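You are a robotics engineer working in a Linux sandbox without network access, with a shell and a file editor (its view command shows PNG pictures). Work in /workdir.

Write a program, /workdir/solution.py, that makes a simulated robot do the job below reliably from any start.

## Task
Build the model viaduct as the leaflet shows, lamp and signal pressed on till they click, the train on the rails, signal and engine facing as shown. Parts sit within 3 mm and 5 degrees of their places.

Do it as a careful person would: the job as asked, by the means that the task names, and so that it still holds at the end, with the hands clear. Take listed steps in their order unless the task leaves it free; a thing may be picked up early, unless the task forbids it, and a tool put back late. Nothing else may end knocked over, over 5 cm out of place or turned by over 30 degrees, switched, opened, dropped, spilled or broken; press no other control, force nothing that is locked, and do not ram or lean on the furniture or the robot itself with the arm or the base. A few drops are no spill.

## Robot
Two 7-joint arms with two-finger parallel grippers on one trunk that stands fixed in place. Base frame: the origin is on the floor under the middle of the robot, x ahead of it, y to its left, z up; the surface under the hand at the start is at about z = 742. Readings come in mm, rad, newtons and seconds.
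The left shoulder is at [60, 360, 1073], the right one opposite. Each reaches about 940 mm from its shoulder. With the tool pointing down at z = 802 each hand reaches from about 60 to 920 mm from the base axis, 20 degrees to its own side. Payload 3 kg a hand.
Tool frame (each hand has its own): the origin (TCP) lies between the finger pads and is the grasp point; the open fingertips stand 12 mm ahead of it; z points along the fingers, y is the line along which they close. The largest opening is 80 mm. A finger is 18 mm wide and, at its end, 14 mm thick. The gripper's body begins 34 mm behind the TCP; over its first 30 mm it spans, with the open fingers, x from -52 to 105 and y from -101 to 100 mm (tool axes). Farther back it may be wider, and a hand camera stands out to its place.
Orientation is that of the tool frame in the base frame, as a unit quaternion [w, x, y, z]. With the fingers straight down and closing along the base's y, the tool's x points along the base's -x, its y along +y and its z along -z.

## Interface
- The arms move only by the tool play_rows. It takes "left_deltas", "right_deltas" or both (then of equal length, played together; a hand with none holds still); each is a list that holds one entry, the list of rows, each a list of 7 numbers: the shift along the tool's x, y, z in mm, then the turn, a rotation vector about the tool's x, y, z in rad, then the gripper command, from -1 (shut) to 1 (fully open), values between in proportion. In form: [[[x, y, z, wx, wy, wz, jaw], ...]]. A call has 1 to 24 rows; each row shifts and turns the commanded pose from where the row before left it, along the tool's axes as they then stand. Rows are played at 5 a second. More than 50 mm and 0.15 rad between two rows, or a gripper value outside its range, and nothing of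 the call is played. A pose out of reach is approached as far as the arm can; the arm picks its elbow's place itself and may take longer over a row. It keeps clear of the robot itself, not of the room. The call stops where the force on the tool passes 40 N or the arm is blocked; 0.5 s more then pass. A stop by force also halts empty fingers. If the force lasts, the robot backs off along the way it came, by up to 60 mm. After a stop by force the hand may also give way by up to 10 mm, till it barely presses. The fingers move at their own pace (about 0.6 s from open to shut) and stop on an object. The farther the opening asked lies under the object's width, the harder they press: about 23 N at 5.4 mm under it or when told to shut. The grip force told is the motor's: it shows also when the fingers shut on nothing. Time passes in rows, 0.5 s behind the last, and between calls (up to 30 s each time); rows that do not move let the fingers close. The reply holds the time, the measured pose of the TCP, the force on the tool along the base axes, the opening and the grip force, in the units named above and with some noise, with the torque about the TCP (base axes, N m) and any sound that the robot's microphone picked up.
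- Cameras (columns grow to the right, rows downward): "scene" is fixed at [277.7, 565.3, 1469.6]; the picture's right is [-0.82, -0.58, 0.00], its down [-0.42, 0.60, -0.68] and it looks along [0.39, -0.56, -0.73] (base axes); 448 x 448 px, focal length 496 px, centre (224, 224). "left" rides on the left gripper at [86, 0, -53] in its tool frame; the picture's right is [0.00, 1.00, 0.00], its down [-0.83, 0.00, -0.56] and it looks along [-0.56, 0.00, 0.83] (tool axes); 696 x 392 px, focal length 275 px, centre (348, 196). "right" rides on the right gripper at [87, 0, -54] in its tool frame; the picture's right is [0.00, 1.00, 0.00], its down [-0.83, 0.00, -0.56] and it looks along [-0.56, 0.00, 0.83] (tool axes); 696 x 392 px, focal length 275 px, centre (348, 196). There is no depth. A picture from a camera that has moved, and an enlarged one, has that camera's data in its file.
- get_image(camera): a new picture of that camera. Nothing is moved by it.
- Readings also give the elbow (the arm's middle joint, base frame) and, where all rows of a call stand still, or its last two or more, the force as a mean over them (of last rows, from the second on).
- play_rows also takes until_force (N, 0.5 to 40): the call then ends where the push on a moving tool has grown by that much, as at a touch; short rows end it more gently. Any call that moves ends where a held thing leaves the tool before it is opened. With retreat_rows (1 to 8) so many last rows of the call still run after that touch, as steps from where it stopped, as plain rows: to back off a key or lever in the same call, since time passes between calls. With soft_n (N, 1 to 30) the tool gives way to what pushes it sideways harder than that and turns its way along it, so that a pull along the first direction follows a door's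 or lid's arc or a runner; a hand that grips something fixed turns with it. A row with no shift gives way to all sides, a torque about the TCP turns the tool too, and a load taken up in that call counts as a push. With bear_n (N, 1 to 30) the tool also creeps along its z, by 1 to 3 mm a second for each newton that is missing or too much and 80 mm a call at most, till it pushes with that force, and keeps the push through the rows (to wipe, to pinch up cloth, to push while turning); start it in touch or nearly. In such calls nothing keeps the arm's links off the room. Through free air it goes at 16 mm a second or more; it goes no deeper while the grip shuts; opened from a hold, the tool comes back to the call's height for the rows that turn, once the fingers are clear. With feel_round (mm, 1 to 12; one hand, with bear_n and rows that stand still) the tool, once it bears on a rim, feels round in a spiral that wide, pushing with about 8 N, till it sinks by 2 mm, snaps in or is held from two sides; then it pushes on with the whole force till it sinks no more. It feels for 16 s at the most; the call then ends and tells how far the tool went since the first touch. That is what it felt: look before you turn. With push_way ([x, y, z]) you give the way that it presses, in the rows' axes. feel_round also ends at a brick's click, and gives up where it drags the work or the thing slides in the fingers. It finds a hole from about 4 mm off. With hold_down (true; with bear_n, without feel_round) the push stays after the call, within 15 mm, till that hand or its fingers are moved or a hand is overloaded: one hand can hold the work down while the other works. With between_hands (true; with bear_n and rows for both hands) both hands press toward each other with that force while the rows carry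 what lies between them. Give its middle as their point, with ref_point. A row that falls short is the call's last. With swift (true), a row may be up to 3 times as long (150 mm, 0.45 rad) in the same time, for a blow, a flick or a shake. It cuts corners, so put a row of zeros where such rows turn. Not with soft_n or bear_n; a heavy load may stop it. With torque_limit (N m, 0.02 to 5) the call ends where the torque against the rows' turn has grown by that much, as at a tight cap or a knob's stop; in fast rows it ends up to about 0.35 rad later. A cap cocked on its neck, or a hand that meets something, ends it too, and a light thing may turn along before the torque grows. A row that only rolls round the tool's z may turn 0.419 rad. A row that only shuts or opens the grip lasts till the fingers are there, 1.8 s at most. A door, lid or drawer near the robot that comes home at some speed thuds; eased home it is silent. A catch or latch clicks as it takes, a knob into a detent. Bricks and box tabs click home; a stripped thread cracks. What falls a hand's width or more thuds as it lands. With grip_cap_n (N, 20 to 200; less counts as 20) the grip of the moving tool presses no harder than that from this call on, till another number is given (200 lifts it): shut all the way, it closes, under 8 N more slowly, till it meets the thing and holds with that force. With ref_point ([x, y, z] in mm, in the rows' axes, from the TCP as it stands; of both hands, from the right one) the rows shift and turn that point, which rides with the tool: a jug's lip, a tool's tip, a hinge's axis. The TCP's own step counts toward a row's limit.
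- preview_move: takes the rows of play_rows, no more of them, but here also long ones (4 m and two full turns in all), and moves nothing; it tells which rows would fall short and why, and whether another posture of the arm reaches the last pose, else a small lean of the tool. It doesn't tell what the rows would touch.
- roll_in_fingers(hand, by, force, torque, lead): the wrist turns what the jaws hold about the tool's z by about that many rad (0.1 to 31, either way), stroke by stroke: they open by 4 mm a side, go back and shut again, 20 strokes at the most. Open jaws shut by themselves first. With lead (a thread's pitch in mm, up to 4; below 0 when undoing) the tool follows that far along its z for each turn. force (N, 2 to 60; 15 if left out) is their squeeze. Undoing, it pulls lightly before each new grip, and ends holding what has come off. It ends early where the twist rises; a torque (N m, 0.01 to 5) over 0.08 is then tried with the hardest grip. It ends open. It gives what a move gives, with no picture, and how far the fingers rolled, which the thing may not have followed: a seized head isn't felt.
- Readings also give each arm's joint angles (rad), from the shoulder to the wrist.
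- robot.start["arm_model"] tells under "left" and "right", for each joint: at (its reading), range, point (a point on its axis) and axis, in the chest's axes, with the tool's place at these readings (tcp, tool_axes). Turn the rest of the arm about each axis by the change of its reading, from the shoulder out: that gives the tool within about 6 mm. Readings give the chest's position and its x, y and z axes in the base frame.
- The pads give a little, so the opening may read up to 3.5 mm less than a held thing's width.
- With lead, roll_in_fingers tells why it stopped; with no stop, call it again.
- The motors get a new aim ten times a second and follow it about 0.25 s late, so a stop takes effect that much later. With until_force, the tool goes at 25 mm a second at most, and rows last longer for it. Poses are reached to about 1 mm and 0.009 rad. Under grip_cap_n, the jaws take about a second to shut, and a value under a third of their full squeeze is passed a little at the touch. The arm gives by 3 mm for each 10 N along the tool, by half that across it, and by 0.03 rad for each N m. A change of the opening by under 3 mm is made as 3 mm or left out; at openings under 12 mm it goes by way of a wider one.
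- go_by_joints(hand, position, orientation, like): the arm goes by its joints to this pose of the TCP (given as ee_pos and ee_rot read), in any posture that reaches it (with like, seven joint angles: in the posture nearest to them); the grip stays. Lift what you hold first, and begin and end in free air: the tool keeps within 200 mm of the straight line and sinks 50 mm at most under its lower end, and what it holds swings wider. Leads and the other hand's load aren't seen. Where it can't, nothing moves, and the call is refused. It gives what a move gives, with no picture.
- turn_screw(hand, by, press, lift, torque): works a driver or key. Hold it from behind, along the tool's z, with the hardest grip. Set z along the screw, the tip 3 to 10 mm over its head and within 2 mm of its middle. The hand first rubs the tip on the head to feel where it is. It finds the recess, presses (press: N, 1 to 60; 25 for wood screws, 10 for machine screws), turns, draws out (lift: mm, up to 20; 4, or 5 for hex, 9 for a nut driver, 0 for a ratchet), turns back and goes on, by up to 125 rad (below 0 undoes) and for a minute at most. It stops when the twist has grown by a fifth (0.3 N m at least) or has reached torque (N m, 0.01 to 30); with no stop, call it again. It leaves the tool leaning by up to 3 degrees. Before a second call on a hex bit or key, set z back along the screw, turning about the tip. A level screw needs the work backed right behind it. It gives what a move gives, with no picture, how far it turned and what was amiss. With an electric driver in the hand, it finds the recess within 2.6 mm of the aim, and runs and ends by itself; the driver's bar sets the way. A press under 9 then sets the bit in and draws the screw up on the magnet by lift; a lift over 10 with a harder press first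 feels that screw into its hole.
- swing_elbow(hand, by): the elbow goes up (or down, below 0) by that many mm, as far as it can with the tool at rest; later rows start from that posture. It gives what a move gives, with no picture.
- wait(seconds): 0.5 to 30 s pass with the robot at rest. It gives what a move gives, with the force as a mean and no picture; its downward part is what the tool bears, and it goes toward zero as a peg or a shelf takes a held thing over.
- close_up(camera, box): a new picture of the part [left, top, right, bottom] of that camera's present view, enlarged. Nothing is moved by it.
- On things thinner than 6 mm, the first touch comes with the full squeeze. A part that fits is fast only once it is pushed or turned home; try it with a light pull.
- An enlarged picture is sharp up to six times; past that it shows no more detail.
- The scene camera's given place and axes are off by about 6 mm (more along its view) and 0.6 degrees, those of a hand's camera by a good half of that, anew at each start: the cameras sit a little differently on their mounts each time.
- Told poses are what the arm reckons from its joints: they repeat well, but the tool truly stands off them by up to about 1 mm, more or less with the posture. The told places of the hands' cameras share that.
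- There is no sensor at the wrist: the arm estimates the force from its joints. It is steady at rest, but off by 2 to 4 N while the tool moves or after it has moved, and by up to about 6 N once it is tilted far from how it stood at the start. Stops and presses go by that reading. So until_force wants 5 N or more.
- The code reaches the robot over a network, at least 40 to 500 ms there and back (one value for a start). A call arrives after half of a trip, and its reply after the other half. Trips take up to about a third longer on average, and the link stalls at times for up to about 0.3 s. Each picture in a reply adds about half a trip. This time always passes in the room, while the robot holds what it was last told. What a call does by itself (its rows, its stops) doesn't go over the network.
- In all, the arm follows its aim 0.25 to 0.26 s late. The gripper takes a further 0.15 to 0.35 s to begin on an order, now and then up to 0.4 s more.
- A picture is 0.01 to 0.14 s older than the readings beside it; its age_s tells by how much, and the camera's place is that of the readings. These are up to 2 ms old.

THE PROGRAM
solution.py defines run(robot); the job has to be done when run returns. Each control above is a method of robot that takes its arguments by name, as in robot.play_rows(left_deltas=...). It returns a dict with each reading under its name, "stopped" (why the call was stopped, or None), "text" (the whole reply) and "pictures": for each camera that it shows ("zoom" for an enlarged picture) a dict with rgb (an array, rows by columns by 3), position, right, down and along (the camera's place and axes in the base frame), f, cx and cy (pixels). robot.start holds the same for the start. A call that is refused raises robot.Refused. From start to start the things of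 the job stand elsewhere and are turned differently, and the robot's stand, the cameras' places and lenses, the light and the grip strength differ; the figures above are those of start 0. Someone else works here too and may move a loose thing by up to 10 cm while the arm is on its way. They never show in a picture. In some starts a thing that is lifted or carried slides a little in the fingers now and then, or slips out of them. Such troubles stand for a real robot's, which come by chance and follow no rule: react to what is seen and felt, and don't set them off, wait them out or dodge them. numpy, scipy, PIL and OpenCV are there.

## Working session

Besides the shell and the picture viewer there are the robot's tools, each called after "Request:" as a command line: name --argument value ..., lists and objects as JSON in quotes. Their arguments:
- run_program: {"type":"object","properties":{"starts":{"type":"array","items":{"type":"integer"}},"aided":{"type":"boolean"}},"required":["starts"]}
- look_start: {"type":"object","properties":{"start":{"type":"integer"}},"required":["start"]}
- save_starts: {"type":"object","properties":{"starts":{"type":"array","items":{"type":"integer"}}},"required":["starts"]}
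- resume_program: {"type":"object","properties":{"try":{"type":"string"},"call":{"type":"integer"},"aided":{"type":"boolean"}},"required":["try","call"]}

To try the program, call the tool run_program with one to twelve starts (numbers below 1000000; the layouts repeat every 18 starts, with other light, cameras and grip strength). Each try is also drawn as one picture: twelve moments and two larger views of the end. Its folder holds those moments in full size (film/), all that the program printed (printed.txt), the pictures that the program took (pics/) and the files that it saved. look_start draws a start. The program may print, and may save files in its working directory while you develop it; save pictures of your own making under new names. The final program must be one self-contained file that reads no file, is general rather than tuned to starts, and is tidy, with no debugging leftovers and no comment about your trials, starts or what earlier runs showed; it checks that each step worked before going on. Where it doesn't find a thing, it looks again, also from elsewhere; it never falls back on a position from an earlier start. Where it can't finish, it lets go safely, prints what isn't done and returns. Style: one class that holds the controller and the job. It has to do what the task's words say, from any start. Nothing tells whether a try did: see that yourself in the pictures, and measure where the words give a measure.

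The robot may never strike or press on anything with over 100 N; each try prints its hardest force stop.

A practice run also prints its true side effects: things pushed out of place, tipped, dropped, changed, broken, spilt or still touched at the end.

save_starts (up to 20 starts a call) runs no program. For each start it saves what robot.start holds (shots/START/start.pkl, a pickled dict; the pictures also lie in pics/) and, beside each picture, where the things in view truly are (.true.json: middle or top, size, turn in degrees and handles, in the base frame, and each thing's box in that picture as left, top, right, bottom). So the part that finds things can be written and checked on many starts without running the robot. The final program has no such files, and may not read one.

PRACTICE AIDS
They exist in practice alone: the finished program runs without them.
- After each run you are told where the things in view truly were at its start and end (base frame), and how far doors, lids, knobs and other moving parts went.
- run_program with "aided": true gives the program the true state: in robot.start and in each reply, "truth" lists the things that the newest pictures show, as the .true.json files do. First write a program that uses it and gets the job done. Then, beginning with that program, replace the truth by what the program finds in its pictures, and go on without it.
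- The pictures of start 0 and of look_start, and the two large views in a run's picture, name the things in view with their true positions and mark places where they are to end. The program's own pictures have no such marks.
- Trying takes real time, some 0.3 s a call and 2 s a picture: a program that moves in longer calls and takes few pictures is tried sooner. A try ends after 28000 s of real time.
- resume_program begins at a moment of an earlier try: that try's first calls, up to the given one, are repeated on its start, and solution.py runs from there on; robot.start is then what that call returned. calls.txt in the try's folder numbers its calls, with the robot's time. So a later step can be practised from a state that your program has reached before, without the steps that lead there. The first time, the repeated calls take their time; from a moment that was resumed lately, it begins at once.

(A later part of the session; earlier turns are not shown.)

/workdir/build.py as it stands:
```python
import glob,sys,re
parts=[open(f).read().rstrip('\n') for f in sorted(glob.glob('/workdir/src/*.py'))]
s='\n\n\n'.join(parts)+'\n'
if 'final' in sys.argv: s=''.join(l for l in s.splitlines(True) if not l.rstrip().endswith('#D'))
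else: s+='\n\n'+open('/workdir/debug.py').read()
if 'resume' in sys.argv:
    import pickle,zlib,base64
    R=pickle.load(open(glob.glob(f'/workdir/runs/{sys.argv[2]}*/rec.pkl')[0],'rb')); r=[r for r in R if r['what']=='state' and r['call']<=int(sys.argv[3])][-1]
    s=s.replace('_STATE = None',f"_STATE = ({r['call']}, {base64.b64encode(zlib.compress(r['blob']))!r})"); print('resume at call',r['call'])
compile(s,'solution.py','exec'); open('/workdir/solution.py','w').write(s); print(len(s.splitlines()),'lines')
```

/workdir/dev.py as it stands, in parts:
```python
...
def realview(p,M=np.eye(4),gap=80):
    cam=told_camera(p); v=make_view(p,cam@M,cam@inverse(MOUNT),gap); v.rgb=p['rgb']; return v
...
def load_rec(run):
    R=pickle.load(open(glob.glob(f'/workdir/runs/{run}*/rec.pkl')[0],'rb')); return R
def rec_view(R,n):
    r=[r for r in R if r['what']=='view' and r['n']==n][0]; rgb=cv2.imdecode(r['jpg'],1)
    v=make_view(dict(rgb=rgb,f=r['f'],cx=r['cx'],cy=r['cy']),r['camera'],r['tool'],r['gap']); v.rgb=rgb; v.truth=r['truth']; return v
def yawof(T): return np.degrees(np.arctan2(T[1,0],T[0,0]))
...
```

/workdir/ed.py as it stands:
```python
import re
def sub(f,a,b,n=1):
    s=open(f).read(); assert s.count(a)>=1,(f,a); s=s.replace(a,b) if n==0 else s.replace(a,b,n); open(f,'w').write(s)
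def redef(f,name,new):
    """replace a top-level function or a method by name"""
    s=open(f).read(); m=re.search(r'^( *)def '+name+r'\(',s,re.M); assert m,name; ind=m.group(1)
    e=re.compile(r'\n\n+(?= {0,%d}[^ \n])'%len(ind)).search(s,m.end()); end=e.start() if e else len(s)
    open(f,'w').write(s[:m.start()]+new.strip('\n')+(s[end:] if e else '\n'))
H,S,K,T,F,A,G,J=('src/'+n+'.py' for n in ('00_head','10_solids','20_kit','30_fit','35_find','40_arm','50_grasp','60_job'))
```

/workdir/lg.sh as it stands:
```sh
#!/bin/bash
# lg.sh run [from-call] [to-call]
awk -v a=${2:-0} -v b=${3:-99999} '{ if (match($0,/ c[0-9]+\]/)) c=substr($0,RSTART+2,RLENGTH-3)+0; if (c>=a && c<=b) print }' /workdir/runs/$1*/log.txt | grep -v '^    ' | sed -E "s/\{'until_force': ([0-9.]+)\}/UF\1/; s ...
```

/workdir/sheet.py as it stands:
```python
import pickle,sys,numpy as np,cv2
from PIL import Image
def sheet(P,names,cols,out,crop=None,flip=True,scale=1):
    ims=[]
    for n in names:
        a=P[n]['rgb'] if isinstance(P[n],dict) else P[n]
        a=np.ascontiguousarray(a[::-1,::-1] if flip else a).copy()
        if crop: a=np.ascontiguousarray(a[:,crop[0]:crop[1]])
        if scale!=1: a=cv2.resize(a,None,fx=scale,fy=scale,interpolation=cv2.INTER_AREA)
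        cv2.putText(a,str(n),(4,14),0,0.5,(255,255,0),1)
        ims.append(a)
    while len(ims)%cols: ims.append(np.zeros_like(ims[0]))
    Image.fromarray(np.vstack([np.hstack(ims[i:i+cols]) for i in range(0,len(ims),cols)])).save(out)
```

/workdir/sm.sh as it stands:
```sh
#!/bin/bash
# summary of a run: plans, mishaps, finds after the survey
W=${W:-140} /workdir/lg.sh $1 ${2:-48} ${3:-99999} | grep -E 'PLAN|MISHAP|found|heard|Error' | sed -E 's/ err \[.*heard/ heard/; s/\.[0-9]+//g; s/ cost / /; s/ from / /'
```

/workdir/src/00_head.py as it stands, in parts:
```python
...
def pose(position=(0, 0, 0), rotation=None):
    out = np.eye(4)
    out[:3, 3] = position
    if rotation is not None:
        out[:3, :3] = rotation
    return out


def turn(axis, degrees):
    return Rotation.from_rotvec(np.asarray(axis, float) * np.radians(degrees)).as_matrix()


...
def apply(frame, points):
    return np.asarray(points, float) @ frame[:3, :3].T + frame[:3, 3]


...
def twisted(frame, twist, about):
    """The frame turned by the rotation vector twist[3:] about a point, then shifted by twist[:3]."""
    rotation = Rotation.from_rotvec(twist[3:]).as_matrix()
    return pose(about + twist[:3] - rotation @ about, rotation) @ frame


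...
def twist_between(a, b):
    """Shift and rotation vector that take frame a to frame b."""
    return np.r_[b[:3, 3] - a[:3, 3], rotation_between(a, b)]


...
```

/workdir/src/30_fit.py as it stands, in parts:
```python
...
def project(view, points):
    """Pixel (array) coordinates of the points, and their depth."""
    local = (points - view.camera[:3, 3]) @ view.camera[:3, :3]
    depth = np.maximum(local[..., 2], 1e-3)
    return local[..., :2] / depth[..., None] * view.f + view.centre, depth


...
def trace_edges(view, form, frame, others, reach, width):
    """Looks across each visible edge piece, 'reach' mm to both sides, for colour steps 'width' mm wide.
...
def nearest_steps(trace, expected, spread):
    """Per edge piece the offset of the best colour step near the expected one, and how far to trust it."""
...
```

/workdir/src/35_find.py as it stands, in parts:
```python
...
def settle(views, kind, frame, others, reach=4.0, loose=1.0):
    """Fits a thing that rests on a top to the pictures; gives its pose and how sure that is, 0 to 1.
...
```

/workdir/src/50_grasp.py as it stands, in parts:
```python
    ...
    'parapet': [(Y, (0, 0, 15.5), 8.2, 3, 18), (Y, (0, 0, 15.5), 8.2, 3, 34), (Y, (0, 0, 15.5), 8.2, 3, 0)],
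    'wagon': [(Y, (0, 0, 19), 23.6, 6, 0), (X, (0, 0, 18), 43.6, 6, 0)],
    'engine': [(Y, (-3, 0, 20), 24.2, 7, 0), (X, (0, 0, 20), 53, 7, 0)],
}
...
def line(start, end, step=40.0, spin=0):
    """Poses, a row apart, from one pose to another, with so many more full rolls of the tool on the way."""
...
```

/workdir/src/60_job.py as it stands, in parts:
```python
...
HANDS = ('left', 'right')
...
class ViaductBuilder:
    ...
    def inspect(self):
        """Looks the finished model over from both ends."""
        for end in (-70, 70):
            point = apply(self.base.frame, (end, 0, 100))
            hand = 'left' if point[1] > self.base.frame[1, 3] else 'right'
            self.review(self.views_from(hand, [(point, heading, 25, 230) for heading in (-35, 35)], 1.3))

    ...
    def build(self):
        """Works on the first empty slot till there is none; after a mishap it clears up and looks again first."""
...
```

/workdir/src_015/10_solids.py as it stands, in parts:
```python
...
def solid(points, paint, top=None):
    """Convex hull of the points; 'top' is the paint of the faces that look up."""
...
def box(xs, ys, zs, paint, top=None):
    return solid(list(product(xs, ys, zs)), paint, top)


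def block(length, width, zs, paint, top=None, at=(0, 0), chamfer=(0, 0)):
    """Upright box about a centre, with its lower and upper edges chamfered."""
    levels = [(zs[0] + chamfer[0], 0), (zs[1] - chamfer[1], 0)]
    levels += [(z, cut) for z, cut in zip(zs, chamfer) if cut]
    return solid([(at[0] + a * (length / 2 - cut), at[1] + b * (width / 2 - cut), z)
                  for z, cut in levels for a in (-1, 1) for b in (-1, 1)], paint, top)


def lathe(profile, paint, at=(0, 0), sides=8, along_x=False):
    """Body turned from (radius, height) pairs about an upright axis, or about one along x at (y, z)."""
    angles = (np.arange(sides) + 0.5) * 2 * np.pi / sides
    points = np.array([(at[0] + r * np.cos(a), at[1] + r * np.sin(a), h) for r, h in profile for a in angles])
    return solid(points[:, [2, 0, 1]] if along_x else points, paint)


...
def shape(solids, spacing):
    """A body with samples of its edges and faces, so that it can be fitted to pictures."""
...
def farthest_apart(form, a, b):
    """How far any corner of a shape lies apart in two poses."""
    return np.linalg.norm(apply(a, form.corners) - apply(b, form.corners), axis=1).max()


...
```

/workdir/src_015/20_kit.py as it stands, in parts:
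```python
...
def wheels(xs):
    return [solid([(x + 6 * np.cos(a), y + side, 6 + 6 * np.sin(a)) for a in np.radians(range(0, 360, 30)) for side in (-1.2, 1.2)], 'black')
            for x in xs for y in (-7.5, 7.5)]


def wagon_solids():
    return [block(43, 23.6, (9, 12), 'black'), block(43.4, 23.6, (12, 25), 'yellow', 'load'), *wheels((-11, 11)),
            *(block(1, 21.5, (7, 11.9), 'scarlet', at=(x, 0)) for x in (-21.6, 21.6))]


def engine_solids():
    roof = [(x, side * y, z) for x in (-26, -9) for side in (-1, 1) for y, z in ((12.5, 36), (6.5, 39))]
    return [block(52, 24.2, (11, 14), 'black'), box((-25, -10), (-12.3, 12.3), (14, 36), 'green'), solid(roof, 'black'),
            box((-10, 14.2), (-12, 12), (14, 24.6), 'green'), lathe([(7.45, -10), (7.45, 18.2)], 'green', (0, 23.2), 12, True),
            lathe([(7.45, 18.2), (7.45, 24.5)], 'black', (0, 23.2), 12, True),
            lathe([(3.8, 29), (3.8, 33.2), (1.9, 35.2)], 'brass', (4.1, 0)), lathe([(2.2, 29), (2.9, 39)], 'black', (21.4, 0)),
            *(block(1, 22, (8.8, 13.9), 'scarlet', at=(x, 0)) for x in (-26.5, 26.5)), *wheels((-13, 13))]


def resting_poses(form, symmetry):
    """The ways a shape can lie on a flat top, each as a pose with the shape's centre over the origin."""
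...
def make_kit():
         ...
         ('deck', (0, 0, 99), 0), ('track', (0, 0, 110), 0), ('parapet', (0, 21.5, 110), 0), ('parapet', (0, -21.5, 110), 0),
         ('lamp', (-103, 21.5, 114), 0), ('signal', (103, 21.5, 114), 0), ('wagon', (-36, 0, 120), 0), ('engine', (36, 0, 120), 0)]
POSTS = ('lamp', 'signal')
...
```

```bash
cd /workdir && export OMP_NUM_THREADS=1 OPENBLAS_NUM_THREADS=1 && cat > t_dims.py <<'EOF'
from dev import *
K=make_kit()
def gather(name,runs):
    out=[]
    for run in runs:
        R=load_rec(run)
        for r in R:
            if r['what'] in('loose','load','built') and r['name']==name and r['sure']>.3:
                T=r['prior'] if r['what']=='load' else r['frame']
                out.append((r['what'],rec_view(R,r['n']),T))
    return out
def fitdims(build,par,data,spreads=(1,.7,.5,.3,.3,.2),zs={}):
    free=list(par); par=dict(par); Ts=[T for _,_,T in data]
    for i,(w,v,T) in enumerate(data):
        if w in zs and T[2,2]>.9: Ts[i]=pose((*T[:2,3],zs[w]),turn(Z,yawof(T)))
    T0=list(Ts)
    for sp in spreads:
        form=shape(build(**par),2.5)
        def pts(s): return np.array([s[n].points[i]*(1-t)+s[n].points[j]*t for n,i,j,t in form.edges.source])
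        dP=[(pts(build(**{**par,k:par[k]+.01}))-form.edges.points)/.01 for k in free]
        n=len(free); N=n+6*len(data); x=np.zeros(N)
        trs=[trace_edges(v,form,T,[],3*sp,.6*sp) for (_,v,_),T in zip(data,Ts)]
        for it in range(6):
            pri=np.concatenate([np.r_[[1/1.5**2]*2,1/.3**2,[np.radians(.7)**-2]*3] for _ in data])
            A=np.diag(np.r_[np.ones(n)*1.,pri]); b=-np.r_[np.zeros(n),pri*np.concatenate([twist_between(a,c) for a,c in zip(T0,Ts)])]
            for k,(t,T) in enumerate(zip(trs,Ts)):
                J=np.zeros((len(t.index),N)); J[:,n+6*k:n+6*k+6]=t.jacobian
                for i,d in enumerate(dP): J[:,i]=((d[t.index]@T[:3,:3].T)*t.jacobian[:,:3]).sum(1)
                nz=max(sp,t.step); w,tr=nearest_steps(t,J@x,nz); W=J.T*tr*t.weight/nz**2/4; A+=W@J; b+=W@w
            x=np.linalg.solve(A,b)
        for i,k in enumerate(free): par[k]+=x[i]
        Ts=[twisted(T,x[n+6*k:n+6*k+6],apply(T,form.centre)) for k,T in enumerate(Ts)]
    sd=np.sqrt(np.diag(np.linalg.inv(A)))
    print(' '.join(f'{k}={par[k]:.2f}({s:.2f})' for k,s in zip(free,sd)))
    for (w,_,_),a,T in zip(data,T0,Ts): print('  ',w,twist_between(a,T)[:3]@a[:3,:3])
    return par,Ts,shape(build(**par),2.5)
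def show(data,Ts,k,name):
    ims={}
    for i,((w,v,_),T) in enumerate(zip(data,Ts)):
        px=project(v,apply(T,k.corners))[0].clip(0,(696,392)); lo,hi=px.min(0)-15,px.max(0)+15; s=400/(hi-lo).max(); c=(lo+hi)/2
        M=np.array([[s,0,200-s*c[0]],[0,s,200-s*c[1]]]); img=cv2.warpAffine(v.rgb,M,(400,400),flags=cv2.INTER_CUBIC); img=(255*(img/255)**.7).astype(np.uint8)
        t=trace_edges(v,k,T,[],1,.3); P=apply(T,k.edges.points[t.index]);H=k.edges.half[t.index]@T[:3,:3].T*.4
        for p,q in zip(project(v,P-H)[0]@M[:,:2].T+M[:,2],project(v,P+H)[0]@M[:,:2].T+M[:,2]): cv2.line(img,tuple(np.rint(p*16).astype(int)),tuple(np.rint(q*16).astype(int)),(0,255,255),1,cv2.LINE_AA,4)
        ims[f'{i}{w}']=img
    sheet(ims,list(ims)[:9],3,name)
def closeups(name,keys):
    P=pickle.load(open('runs/005_start0/pics.pkl','rb')); cal=pickle.load(open('cal.pkl','rb'))[0]; _,_,known=pickle.load(open('v/known0.pkl','rb')); T=[T for n,T in known if n==name][0]; out=[]
    for k in keys:
        best=max(((settle([v],K[name],T,[],loose=.5),v) for v in (realview(P[k],cal[0,h]) for h in HANDS)),key=lambda r:r[0][1]-.02*farthest_apart(K[name],r[0][0],T)); out.append(('loose',best[1],best[0][0]))
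    return out
if __name__=='__main__':
    def wag(L=43.4,W=23.6,top=25,bot=12,fw=23.6,fb=9,bw=21.5,bb=7,bx=21.6):
        return [block(L-.4,fw,(fb,bot),'black'),block(L,W,(bot,top),'yellow','load'),*wheels((-11,11)),*(block(1,bw,(bb,bot-.1),'scarlet',at=(x,0)) for x in(-bx,bx))]
    d=gather('wagon',['016_start4'])+closeups('wagon',['wag_a','wag_b'])
    par,Ts,k=fitdims(wag,dict(L=43.4,W=23.8,top=25,bot=12,fb=9,bw=21.5,bb=6.5,bx=21.6),d,zs={'loose':742,'built':861.5}); show(d,Ts,k,'v/fit1.png')
    def eng(fw=24.2,f0=11,f1=14,cb=-25,cf=-10,cw=12.3,ct=36,rb=-26,rf=-9,rw=12.5,rw2=6.5,rt=39,tw=12,tf=14.2,tt=24.6,br=7.45,bz=23.2,bf=24.5,dx=4.1,cx=21.4,bw=22,bb=8.8):
        roof=[(x,side*y,z) for x in (rb,rf) for side in (-1,1) for y,z in ((rw,ct),(rw2,rt))]
        return [block(52,fw,(f0,f1),'black'),box((cb,cf),(-cw,cw),(f1,ct),'green'),solid(roof,'black'),box((cf,tf),(-tw,tw),(f1,tt),'green'),lathe([(br,cf),(br,18.2)],'green',(0,bz),12,True),
            lathe([(br,18.2),(br,bf)],'black',(0,bz),12,True),lathe([(3.8,29),(3.8,33.2),(1.9,35.2)],'brass',(dx,0)),lathe([(2.2,29),(2.9,39)],'black',(cx,0)),*(block(1,bw,(bb,f1-.1),'scarlet',at=(x,0)) for x in(-26.5,26.5)),*wheels((-13,13))]
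    import inspect
    d=gather('engine',['016_start4','015_start2'])+closeups('engine',['eng_a','eng_b','eng_t'])
    par,Ts,k=fitdims(eng,{n:p.default for n,p in inspect.signature(eng).parameters.items()},d,zs={'loose':742,'built':861.5}); show(d,Ts,k,'v/fit.png')
EOF
python t_dims.py
```

```text
L=44.60(0.19) W=23.93(0.11) top=25.46(0.16) bot=12.72(0.18) fb=9.25(0.21) bw=22.36(0.27) bb=6.25(0.25) bx=21.88(0.14)
   loose [ 1.06 -0.18  0.08]
   load [ 0.08 -0.67 -0.06]
   load [-0.11 -0.29  0.08]
   built [-0.83  0.31  0.02]
   loose [ 0.8   0.65 -0.01]
   loose [ 0.52  0.12 -0.1 ]
fw=24.00(0.14) f0=10.78(0.16) f1=13.64(0.13) cb=-24.38(0.10) cf=-9.65(0.13) cw=12.33(0.06) ct=36.27(0.13) rb=-25.65(0.12) rf=-8.61(0.10) rw=12.40(0.06) rw2=6.48(0.41) rt=38.67(0.14) tw=11.97(0.06) tf=14.31(0.14) tt=23.85(0.17) br=7.64(0.06) bz=23.15(0.15) bf=24.97(0.15) dx=4.34(0.15) cx=21.53(0.15) bw=22.11(0.24) bb=7.79(0.18)
   loose [0.27 0.09 0.09]
   load [ 0.51 -0.75 -0.21]
   load [-1.52 -0.09  0.27]
   built [ 0.74 -0.09  0.15]
   loose [-0.    0.15  0.19]
   load [-0.38 -0.33  0.18]
   loose [-0.3  -0.01 -0.04]
   loose [-0.66 -0.07 -0.11]
   loose [-1.03 -0.12 -0.07]
```

View /workdir/v/fit.png

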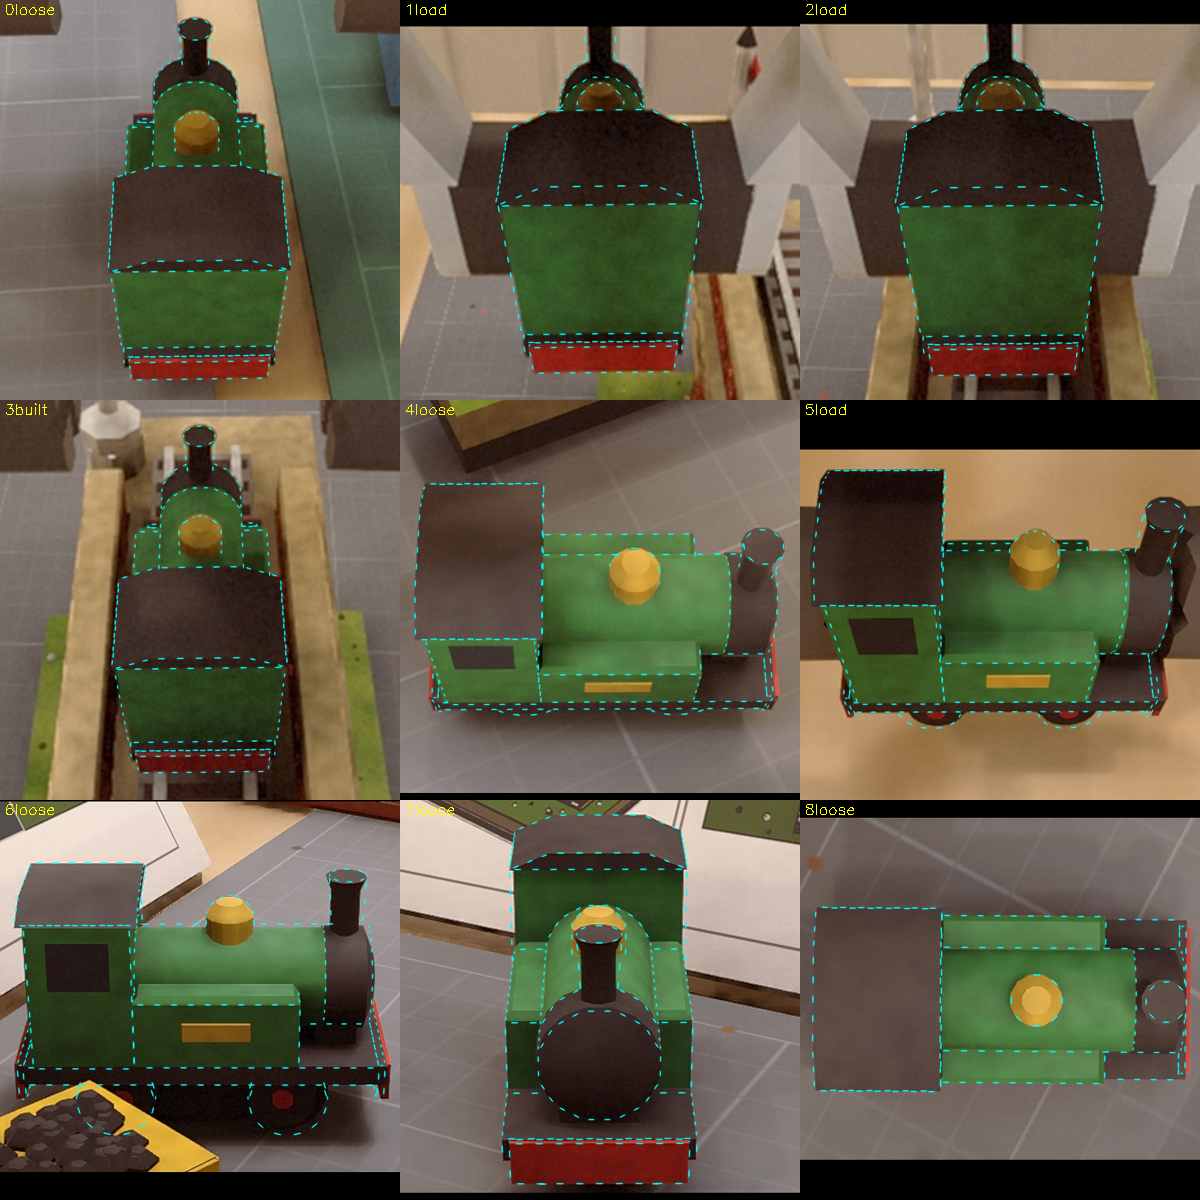

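```bash
cd /workdir && cat > /tmp/e4.py <<'EOF'
import sys; sys.path.insert(0,'/workdir')
from ed import *
redef(K,'wagon_solids','''
def wagon_solids():
    return [block(43.8, 23.9, (9.2, 12.6), 'black'), block(44.2, 23.9, (12.6, 25.4), 'yellow', 'load'), *wheels((-11, 11)),
            *(block(1, 22.2, (6.3, 12.5), 'scarlet', at=(x, 0)) for x in (-21.8, 21.8))]
''')
redef(K,'engine_solids','''
def engine_solids():
    roof = [(x, side * y, z) for x in (-25.9, -8.9) for side in (-1, 1) for y, z in ((12.4, 36.3), (6.5, 38.7))]
    return [block(52.6, 24, (10.8, 13.6), 'black'), block(30, 12.6, (4, 10.8), 'black'), *wheels((-13, 13)),
            box((-24.7, -9.9), (-12.3, 12.3), (13.6, 36.3), 'green'), solid(roof, 'black'),
            box((-9.9, 14), (-12, 12), (13.6, 23.9), 'green'), lathe([(7.6, -9.9), (7.6, 18)], 'green', (0, 23.2), 12, True),
            lathe([(7.6, 18), (7.6, 24.7)], 'black', (0, 23.2), 12, True),
            lathe([(3.8, 29), (3.8, 33.2), (1.9, 35.2)], 'brass', (4, 0)), lathe([(2.2, 29), (2.9, 39)], 'black', (21.2, 0)),
            *(block(0.7, 22.1, (7.8, 13.5), 'scarlet', at=(x, 0)) for x in (-26.65, 26.65))]
''')
sub(K,"('wagon', (-36, 0, 120), 0), ('engine', (36, 0, 120), 0)","('wagon', (-36, 0, 119.6), 0), ('engine', (36, 0, 119.6), 0)")
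sub(G,"'wagon': [(Y, (0, 0, 19), 23.6, 6, 0), (X, (0, 0, 18), 43.6, 6, 0)]","'wagon': [(Y, (0, 0, 19), 23.9, 6, 0), (X, (0, 0, 18), 44.4, 6, 0)]")
sub(G,"(X, (0, 0, 20), 53, 7, 0)]","(X, (0, 0, 20), 53.5, 7, 0)]")
EOF
python /tmp/e4.py; python build.py
```

```text
2000 lines
```

Request:
run_program --starts '[0,1,7,8,10,13]'

```text
start 0: the program ran to its end; ended at 1005 s after 382 calls; force stops 0; side effects: via end1 is still touched; picture: runs/017_start0/film.png
truly, at the start (base frame, mm): scenic river base middle [643.0, -15.0, 750.0], turned -90.0 degrees; tall brick abutment middle [797.0, 299.0, 789.0], turned 100.0 degrees; brick pier middle [609.0, 278.0, 771.0], turned -57.0 degrees; long brick parapet middle [586.0, -254.0, 751.0], turned -73.0 degrees; tall brick abutment middle [744.0, 169.0, 789.0], turned 107.0 degrees; brick pier middle [754.0, 53.0, 771.0], turned -85.0 degrees; long brick parapet middle [750.0, -282.0, 751.0], turned -3.0 degrees; brick arch middle [463.0, 289.0, 762.0], turned 89.0 degrees; brick arch middle [462.0, 199.0, 761.0], turned 165.0 degrees; brick arch middle [663.0, 199.0, 762.0], turned 60.0 degrees; viaduct deck middle [528.0, -16.0, 753.0], turned -95.0 degrees; railway track middle [486.0, -277.0, 748.0], turned -108.0 degrees; model steam engine middle [751.0, -131.0, 762.0], turned -152.0 degrees; model coal wagon middle [741.0, -65.0, 756.0], turned -110.0 degrees; model lineside hut middle [585.0, 182.0, 757.0], turned 4.0 degrees; model lamp post middle [708.0, -238.0, 748.0], turned 172.0 degrees
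truly, at the end (base frame, mm): scenic river base middle [643.0, -15.0, 750.0], turned -90.0 degrees; tall brick abutment middle [643.0, 91.0, 799.0], turned 89.0 degrees; long brick parapet middle [586.0, -254.0, 751.0], turned -73.0 degrees; brick pier middle [754.0, 53.0, 771.0], turned -85.0 degrees; long brick parapet middle [750.0, -282.0, 751.0], turned -3.0 degrees; viaduct deck middle [380.0, -29.0, 751.0], turned -90.0 degrees; railway track middle [486.0, -277.0, 748.0], turned -108.0 degrees; model steam engine middle [751.0, -131.0, 762.0], turned -152.0 degrees; model coal wagon middle [733.0, -13.0, 756.0], turned -103.0 degrees; model lamp post middle [708.0, -238.0, 748.0], turned 172.0 degrees; model railway signal middle [753.0, -344.0, 748.0], turned -93.0 degrees; lower mould half middle [533.0, -495.0, 754.0], turned -86.0 degrees; window core middle [518.0, -595.0, 753.0], turned -82.0 degrees; window core middle [518.0, -645.0, 753.0], turned -94.0 degrees; upper mould half middle [648.0, -480.0, 756.0], turned -95.0 degrees
Gave up: the abutment is nowhere to be seen. Not built in: abutment, pier, pier, hut, arch, arch, arch, deck, track, parapet, parapet, lamp, signal, wagon, engine.

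start 1: the program ran to its end; ended at 2333 s after 738 calls; force stops 0; side effects: via pier0 on the floor; picture: runs/017_start1/film.png
truly, at the start (base frame, mm): scenic river base middle [620.0, -82.0, 750.0], turned -86.0 degrees; tall brick abutment middle [733.0, 180.0, 789.0], turned -156.0 degrees; brick pier middle [729.0, 275.0, 771.0], turned 61.0 degrees; long brick parapet middle [565.0, -341.0, 751.0], turned -89.0 degrees; tall brick abutment middle [659.0, 207.0, 789.0], turned -148.0 degrees; brick pier middle [624.0, 104.0, 771.0], turned 24.0 degrees; long brick parapet middle [629.0, -335.0, 751.0], turned -85.0 degrees; brick arch middle [473.0, 259.0, 761.0], turned -29.0 degrees; brick arch middle [488.0, 166.0, 762.0], turned 42.0 degrees; brick arch middle [587.0, 210.0, 762.0], turned -86.0 degrees; viaduct deck middle [463.0, -63.0, 752.0], turned -68.0 degrees; railway track middle [514.0, -323.0, 748.0], turned -85.0 degrees; model steam engine middle [710.0, -389.0, 762.0], turned -139.0 degrees; model coal wagon middle [688.0, -317.0, 756.0], turned -170.0 degrees; model lineside hut middle [734.0, 35.0, 757.0], turned -25.0 degrees; model lamp post middle [781.0, -419.0, 748.0], turned -71.0 degrees
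truly, at the end (base frame, mm): scenic river base middle [620.0, -82.0, 750.0], turned -86.0 degrees; tall brick abutment middle [614.0, 23.0, 799.0], turned 93.0 degrees; brick pier middle [457.0, 578.0, 13.0], turned 25.0 degrees; long brick parapet middle [565.0, -341.0, 751.0], turned -89.0 degrees; tall brick abutment middle [706.0, 224.0, 757.0], turned -139.0 degrees; brick pier middle [624.0, 104.0, 771.0], turned 24.0 degrees; long brick parapet middle [629.0, -335.0, 751.0], turned -85.0 degrees; brick arch middle [473.0, 259.0, 761.0], turned -29.0 degrees; brick arch middle [488.0, 166.0, 762.0], turned 42.0 degrees; brick arch middle [587.0, 210.0, 762.0], turned -86.0 degrees; viaduct deck middle [463.0, -63.0, 752.0], turned -68.0 degrees; railway track middle [514.0, -323.0, 748.0], turned -85.0 degrees; model steam engine middle [710.0, -389.0, 762.0], turned -139.0 degrees; model coal wagon middle [688.0, -317.0, 756.0], turned -170.0 degrees; model lineside hut middle [734.0, 35.0, 757.0], turned -25.0 degrees; model lamp post middle [781.0, -419.0, 748.0], turned -71.0 degrees
Gave up: the pier is nowhere to be seen. Not built in: abutment, abutment, pier, pier, hut, arch, arch, arch, deck, track, parapet, parapet, lamp, signal, wagon, engine.

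start 7: the program ran to its end; ended at 997 s after 409 calls; force stops 0; side effects: none; picture: runs/017_start7/film.png
truly, at the start (base frame, mm): scenic river base middle [735.0, 39.0, 750.0], turned -94.0 degrees; tall brick abutment middle [719.0, 403.0, 789.0], turned 2.0 degrees; brick pier middle [843.0, 328.0, 771.0], turned -101.0 degrees; long brick parapet middle [641.0, -234.0, 751.0], turned 89.0 degrees; tall brick abutment middle [834.0, 251.0, 789.0], turned -141.0 degrees; brick pier middle [756.0, 288.0, 771.0], turned -160.0 degrees; long brick parapet middle [676.0, -221.0, 751.0], turned -91.0 degrees; brick arch middle [579.0, 305.0, 762.0], turned 47.0 degrees; brick arch middle [577.0, 224.0, 761.0], turned 16.0 degrees; brick arch middle [680.0, 284.0, 762.0], turned -53.0 degrees; viaduct deck middle [613.0, 35.0, 753.0], turned -90.0 degrees; railway track middle [603.0, -225.0, 748.0], turned -91.0 degrees; model steam engine middle [754.0, -231.0, 762.0], turned 127.0 degrees; model coal wagon middle [740.0, -145.0, 756.0], turned -178.0 degrees; model lineside hut middle [839.0, -90.0, 757.0], turned -64.0 degrees; model lamp post middle [838.0, -328.0, 748.0], turned 146.0 degrees
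truly, at the end (base frame, mm): scenic river base middle [736.0, 39.0, 750.0], turned -94.0 degrees; tall brick abutment middle [728.0, -66.0, 799.0], turned -94.0 degrees; brick pier middle [733.0, 4.0, 781.0], turned -94.0 degrees; long brick parapet middle [758.0, 38.0, 860.0], turned 86.0 degrees; tall brick abutment middle [744.0, 145.0, 799.0], turned 86.0 degrees; brick pier middle [738.0, 74.0, 781.0], turned 86.0 degrees; long brick parapet middle [715.0, 41.0, 860.0], turned 86.0 degrees; brick arch middle [741.0, 109.0, 826.0], turned 86.0 degrees; brick arch middle [736.0, 39.0, 826.0], turned 86.0 degrees; brick arch middle [731.0, -31.0, 826.0], turned -94.0 degrees; viaduct deck middle [737.0, 39.0, 852.0], turned -94.0 degrees; railway track middle [737.0, 40.0, 858.0], turned -94.0 degrees; model steam engine middle [754.0, -231.0, 762.0], turned 127.0 degrees; model coal wagon middle [740.0, -145.0, 756.0], turned -178.0 degrees; model lineside hut middle [697.0, 113.0, 767.0], turned -94.0 degrees; model lamp post middle [766.0, 141.0, 881.0], turned 86.0 degrees
Gave up: there is no way to take the signal to its place. Not built in: signal, wagon, engine.

start 8: the program ran to its end; ended at 2790 s after 1184 calls; force stops 0; side effects: none; picture: runs/017_start8/film.png
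truly, at the start (base frame, mm): scenic river base middle [687.0, -72.0, 750.0], turned -88.0 degrees; tall brick abutment middle [826.0, 270.0, 789.0], turned -125.0 degrees; brick pier middle [784.0, 175.0, 771.0], turned -43.0 degrees; long brick parapet middle [692.0, -307.0, 751.0], turned -112.0 degrees; tall brick abutment middle [697.0, 125.0, 789.0], turned 70.0 degrees; brick pier middle [746.0, 247.0, 771.0], turned 59.0 degrees; long brick parapet middle [853.0, -358.0, 751.0], turned -178.0 degrees; brick arch middle [574.0, 259.0, 762.0], turned -84.0 degrees; brick arch middle [516.0, 165.0, 761.0], turned 147.0 degrees; brick arch middle [655.0, 220.0, 762.0], turned -44.0 degrees; viaduct deck middle [572.0, -105.0, 753.0], turned 88.0 degrees; railway track middle [525.0, -355.0, 748.0], turned -113.0 degrees; model steam engine middle [802.0, -70.0, 762.0], turned 8.0 degrees; model coal wagon middle [770.0, -273.0, 756.0], turned 35.0 degrees; model lineside hut middle [635.0, 124.0, 757.0], turned 29.0 degrees; model lamp post middle [777.0, -406.0, 748.0], turned -75.0 degrees
truly, at the end (base frame, mm): scenic river base middle [687.0, -72.0, 750.0], turned -88.0 degrees; tall brick abutment middle [685.0, 34.0, 799.0], turned 91.0 degrees; brick pier middle [688.0, -107.0, 781.0], turned -89.0 degrees; long brick parapet middle [692.0, -307.0, 751.0], turned -112.0 degrees; tall brick abutment middle [690.0, -178.0, 799.0], turned -88.0 degrees; brick pier middle [686.0, -38.0, 781.0], turned 92.0 degrees; long brick parapet middle [853.0, -358.0, 751.0], turned -178.0 degrees; brick arch middle [574.0, 259.0, 762.0], turned -84.0 degrees; brick arch middle [516.0, 165.0, 761.0], turned 147.0 degrees; brick arch middle [655.0, 220.0,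 762.0], turned -44.0 degrees; viaduct deck middle [402.0, -60.0, 751.0], turned -90.0 degrees; railway track middle [525.0, -355.0, 748.0], turned -113.0 degrees; model steam engine middle [802.0, -70.0, 762.0], turned 8.0 degrees; model coal wagon middle [770.0, -273.0, 756.0], turned 35.0 degrees; model lineside hut middle [554.0, -29.0, 757.0], turned 0.0 degrees; model lamp post middle [777.0, -406.0, 748.0], turned -75.0 degrees
Gave up: the work gets no further. Not built in: hut, arch, arch, arch, deck, track, parapet, parapet, lamp, signal, wagon, engine.

start 10: the program ran to its end; ended at 3279 s after 1249 calls; force stops 0; side effects: none; picture: runs/017_start10/film.png
truly, at the start (base frame, mm): scenic river base middle [787.0, -58.0, 750.0], turned 83.0 degrees; tall brick abutment middle [913.0, 295.0, 788.0], turned -153.0 degrees; brick pier middle [842.0, 252.0, 771.0], turned 14.0 degrees; long brick parapet middle [673.0, -385.0, 751.0], turned 93.0 degrees; tall brick abutment middle [789.0, 137.0, 789.0], turned 111.0 degrees; brick pier middle [753.0, 207.0, 771.0], turned -23.0 degrees; long brick parapet middle [700.0, -330.0, 751.0], turned -90.0 degrees; brick arch middle [560.0, 204.0, 761.0], turned 179.0 degrees; brick arch middle [705.0, 138.0, 762.0], turned -166.0 degrees; brick arch middle [741.0, 281.0, 762.0], turned 159.0 degrees; viaduct deck middle [632.0, -50.0, 753.0], turned -85.0 degrees; railway track middle [617.0, -326.0, 748.0], turned -87.0 degrees; model steam engine middle [830.0, -344.0, 762.0], turned 115.0 degrees; model coal wagon middle [760.0, -324.0, 756.0], turned 123.0 degrees; model lineside hut middle [659.0, 230.0, 757.0], turned 93.0 degrees; model lamp post middle [796.0, -260.0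, 748.0], turned 90.0 degrees
truly, at the end (base frame, mm): scenic river base middle [787.0, -58.0, 750.0], turned 83.0 degrees; tall brick abutment middle [774.0, -163.0, 799.0], turned -97.0 degrees; brick pier middle [791.0, -23.0, 781.0], turned -97.0 degrees; long brick parapet middle [673.0, -385.0, 751.0], turned 93.0 degrees; tall brick abutment middle [799.0, 47.0, 799.0], turned 83.0 degrees; brick pier middle [783.0, -92.0, 781.0], turned 83.0 degrees; long brick parapet middle [700.0, -330.0, 751.0], turned -90.0 degrees; brick arch middle [560.0, 204.0, 761.0], turned 179.0 degrees; brick arch middle [705.0, 138.0, 762.0], turned -166.0 degrees; brick arch middle [741.0, 281.0, 762.0], turned 159.0 degrees; viaduct deck middle [632.0, -50.0, 753.0], turned -85.0 degrees; railway track middle [617.0, -326.0, 748.0], turned -87.0 degrees; model steam engine middle [830.0, -344.0, 762.0], turned 115.0 degrees; model coal wagon middle [760.0, -324.0, 756.0], turned 123.0 degrees; model lineside hut middle [503.0, 0.0, 755.0], turned -180.0 degrees; model lamp post middle [796.0, -260.0, 748.0], turned 90.0 degrees
Gave up: the work gets no further. Not built in: hut, arch, arch, arch, deck, track, parapet, parapet, lamp, signal, wagon, engine.

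start 13: the program ran to its end; ended at 1091 s after 525 calls; force stops 0; side effects: none; picture: runs/017_start13/film.png
truly, at the start (base frame, mm): scenic river base middle [642.0, 31.0, 750.0], turned -93.0 degrees; tall brick abutment middle [777.0, 396.0, 789.0], turned 108.0 degrees; brick pier middle [637.0, 399.0, 771.0], turned 79.0 degrees; long brick parapet middle [558.0, -230.0, 751.0], turned -89.0 degrees; tall brick abutment middle [769.0, 334.0, 789.0], turned 7.0 degrees; brick pier middle [719.0, 241.0, 771.0], turned -4.0 degrees; long brick parapet middle [658.0, -277.0, 751.0], turned -73.0 degrees; brick arch middle [517.0, 348.0, 762.0], turned -99.0 degrees; brick arch middle [593.0, 225.0, 762.0], turned 31.0 degrees; brick arch middle [622.0, 322.0, 762.0], turned -128.0 degrees; viaduct deck middle [520.0, 25.0, 753.0], turned -90.0 degrees; railway track middle [515.0, -216.0, 748.0], turned -90.0 degrees; model steam engine middle [752.0, 63.0, 762.0], turned 4.0 degrees; model coal wagon middle [804.0, -315.0, 755.0], turned 115.0 degrees; model lineside hut middle [691.0, 296.0, 757.0], turned 103.0 degrees; model lamp post middle [673.0, -149.0, 748.0], turned 133.0 degrees
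truly, at the end (base frame, mm): scenic river base middle [642.0, 31.0, 750.0], turned -93.0 degrees; tall brick abutment middle [648.0, 137.0, 799.0], turned 87.0 degrees; brick pier middle [644.0, 66.0, 781.0], turned 87.0 degrees; long brick parapet middle [664.0, 30.0, 860.0], turned -93.0 degrees; tall brick abutment middle [637.0, -75.0, 799.0], turned -93.0 degrees; brick pier middle [640.0, -4.0, 781.0], turned 87.0 degrees; long brick parapet middle [621.0, 32.0, 860.0], turned 87.0 degrees; brick arch middle [638.0, -38.0, 826.0], turned 87.0 degrees; brick arch middle [642.0, 31.0, 826.0], turned 87.0 degrees; viaduct deck middle [642.0, 31.0, 852.0], turned -93.0 degrees; railway track middle [643.0, 31.0, 858.0], turned -93.0 degrees; model steam engine middle [641.0, -4.0, 881.0], turned -93.0 degrees; model coal wagon middle [645.0, 67.0, 875.0], turned -93.0 degrees; model lineside hut middle [602.0, 103.0, 767.0], turned -93.0 degrees; model lamp post middle [669.0, 133.0, 881.0], turned 88.0 degrees; model railway signal middle [659.0, -69.0, 882.0], turned -93.0 degrees
```

```bash
cd /workdir; for s in 0 1 7; do echo "== $s"; ./sm.sh 017_start$s/ | head -32; done 2>&1 | cut -c1-130; grep rss runs/017*/log.txt
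```

```text
== 0
awk: fatal: cannot open file `/workdir/runs/017_start0/*/log.txt' for reading: No such file or directory
== 1
awk: fatal: cannot open file `/workdir/runs/017_start1/*/log.txt' for reading: No such file or directory
== 7
awk: fatal: cannot open file `/workdir/runs/017_start7/*/log.txt' for reading: No such file or directory
runs/017_start0/log.txt:[1110s c382] rss 407 cpu 250.04
runs/017_start1/log.txt:[2028s c738] rss 455 cpu 603.30
runs/017_start10/log.txt:[3330s c1249] rss 405 cpu 1029.31
runs/017_start13/log.txt:[1172s c525] rss 487 cpu 129.23
runs/017_start7/log.txt:[1010s c409] rss 450 cpu 163.20
runs/017_start8/log.txt:[3043s c1184] rss 402 cpu 1046.71
```

```bash
cd /workdir && for s in 8 10; do echo "== $s"; ./sm.sh 017_start$s/ | head -14; done 2>&1 | cut -c1-130;  for f in runs/017_start{0,1,8,10}/log.txt runs/015_start{3,6}/log.txt runs/012_start3/log.txt; do echo $f; grep -B5 -m1 'slipped' $f | grep -E 'play|slipped' | sed -E 's/err \[[^]]*\] [0-9.]+//; s/ +/ /g' | cut -c1-220 | tail -4; done
```

```text
== 8
awk: fatal: cannot open file `/workdir/runs/017_start8/*/log.txt' for reading: No such file or directory
== 10
awk: fatal: cannot open file `/workdir/runs/017_start10/*/log.txt' for reading: No such file or directory
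runs/017_start0/log.txt
runs/017_start1/log.txt
[237s c88] play l 1 t=217 [653.8 203.5 827.6] F [0.1, 1.3, 1.1] gap 12.90 
[239s c89] play l 5 t=219 [654. 204.3 853.1] F [-0.4, 0.9, -0.3] gap 12.90 
[242s c90] play l 20 t=222 [646.8 115.5 957.8] F [-0.1, -0.2, 1.5] gap 0.00 stopped in row 8 (left hand): the held thing left the tool; the comman heard: thud
[242s c90] MISHAP the abutment slipped out of the fingers
runs/017_start8/log.txt
[445s c183] play l 1 t=429 [634. 121.8 766.3] F [1.7, -1.9, -0.5] gap 29.40 
[447s c184] play l 5 t=431 [634.2 122.1 791. ] F [2.9, -1.2, -0.6] gap 29.40 
[448s c185] play l 24 t=432 [634. 122.1 888. ] F [1.8, 0.1, -0.9] gap 0.00 stopped in row 5 (left hand): the held thing left the tool; the comman 
[448s c185] MISHAP the hut slipped out of the fingers
runs/017_start10/log.txt
[185s c52] play l 9 {'until_force': 7} t=166 [905.4 297.1 828.5] F [-0.7, -1.0, 1.4] gap 21.80 
[186s c53] play l 1 t=167 [905.3 297.1 828.5] F [-0.8, -1.0, 1.6] gap 13.30 
[188s c54] play l 5 t=169 [905. 296.7 853.4] F [0.8, -1.4, 1.5] gap 0.00 stopped in row 5 (left hand): the held thing left the tool; the comman 
[188s c54] MISHAP the abutment slipped out of the fingers
runs/015_start3/log.txt
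[2683s c725] play l 9 {'until_force': 7} t=2094 [405.1 -0. 753.5] F [1.4, 1.1, -1.7] gap 38.80 
[2684s c726] play l 1 t=2096 [405. -0. 753.6] F [1.3, 1.0, -1.6] gap 30.10 
[2686s c727] play l 5 t=2098 [404.8 0. 778.8] F [1.6, -0.8, -1.3] gap 0.00 stopped in row 5 (left hand): the held thing left the tool; the comman 
[2686s c727] MISHAP the hut slipped out of the fingers
runs/015_start6/log.txt
[260s c72] play l 1 t=197 [770.5 294.1 830.4] F [-0.2, -0.1, 0.9] gap 13.10 
[263s c73] play l 5 t=199 [770.6 293.9 856. ] F [1.0, 1.9, -1.1] gap 13.10 
[266s c74] play l 24 t=201 [769.9 294.6 909.6] F [0.6, -0.3, 0.0] gap 0.00 stopped in row 4 (left hand): the held thing left the tool; the comman 
[266s c74] MISHAP the abutment slipped out of the fingers
runs/012_start3/log.txt
[394s c165] play l 1 t=385 [385.1 -28.6 825.9] F [1.6, 0.1, -0.6] gap 12.90 
[395s c166] play l 5 t=387 [384.4 -28.3 850.4] F [1.2, -1.6, -1.0] gap 12.90 
[399s c167] play l 24 t=390 [473.2 31.8 939.6] F [0.8, 1.1, -1.8] gap 0.00 stopped in row 11 (left hand): the held thing left the tool; the comma heard: thud
[399s c167] MISHAP the abutment slipped out of the fingers
```

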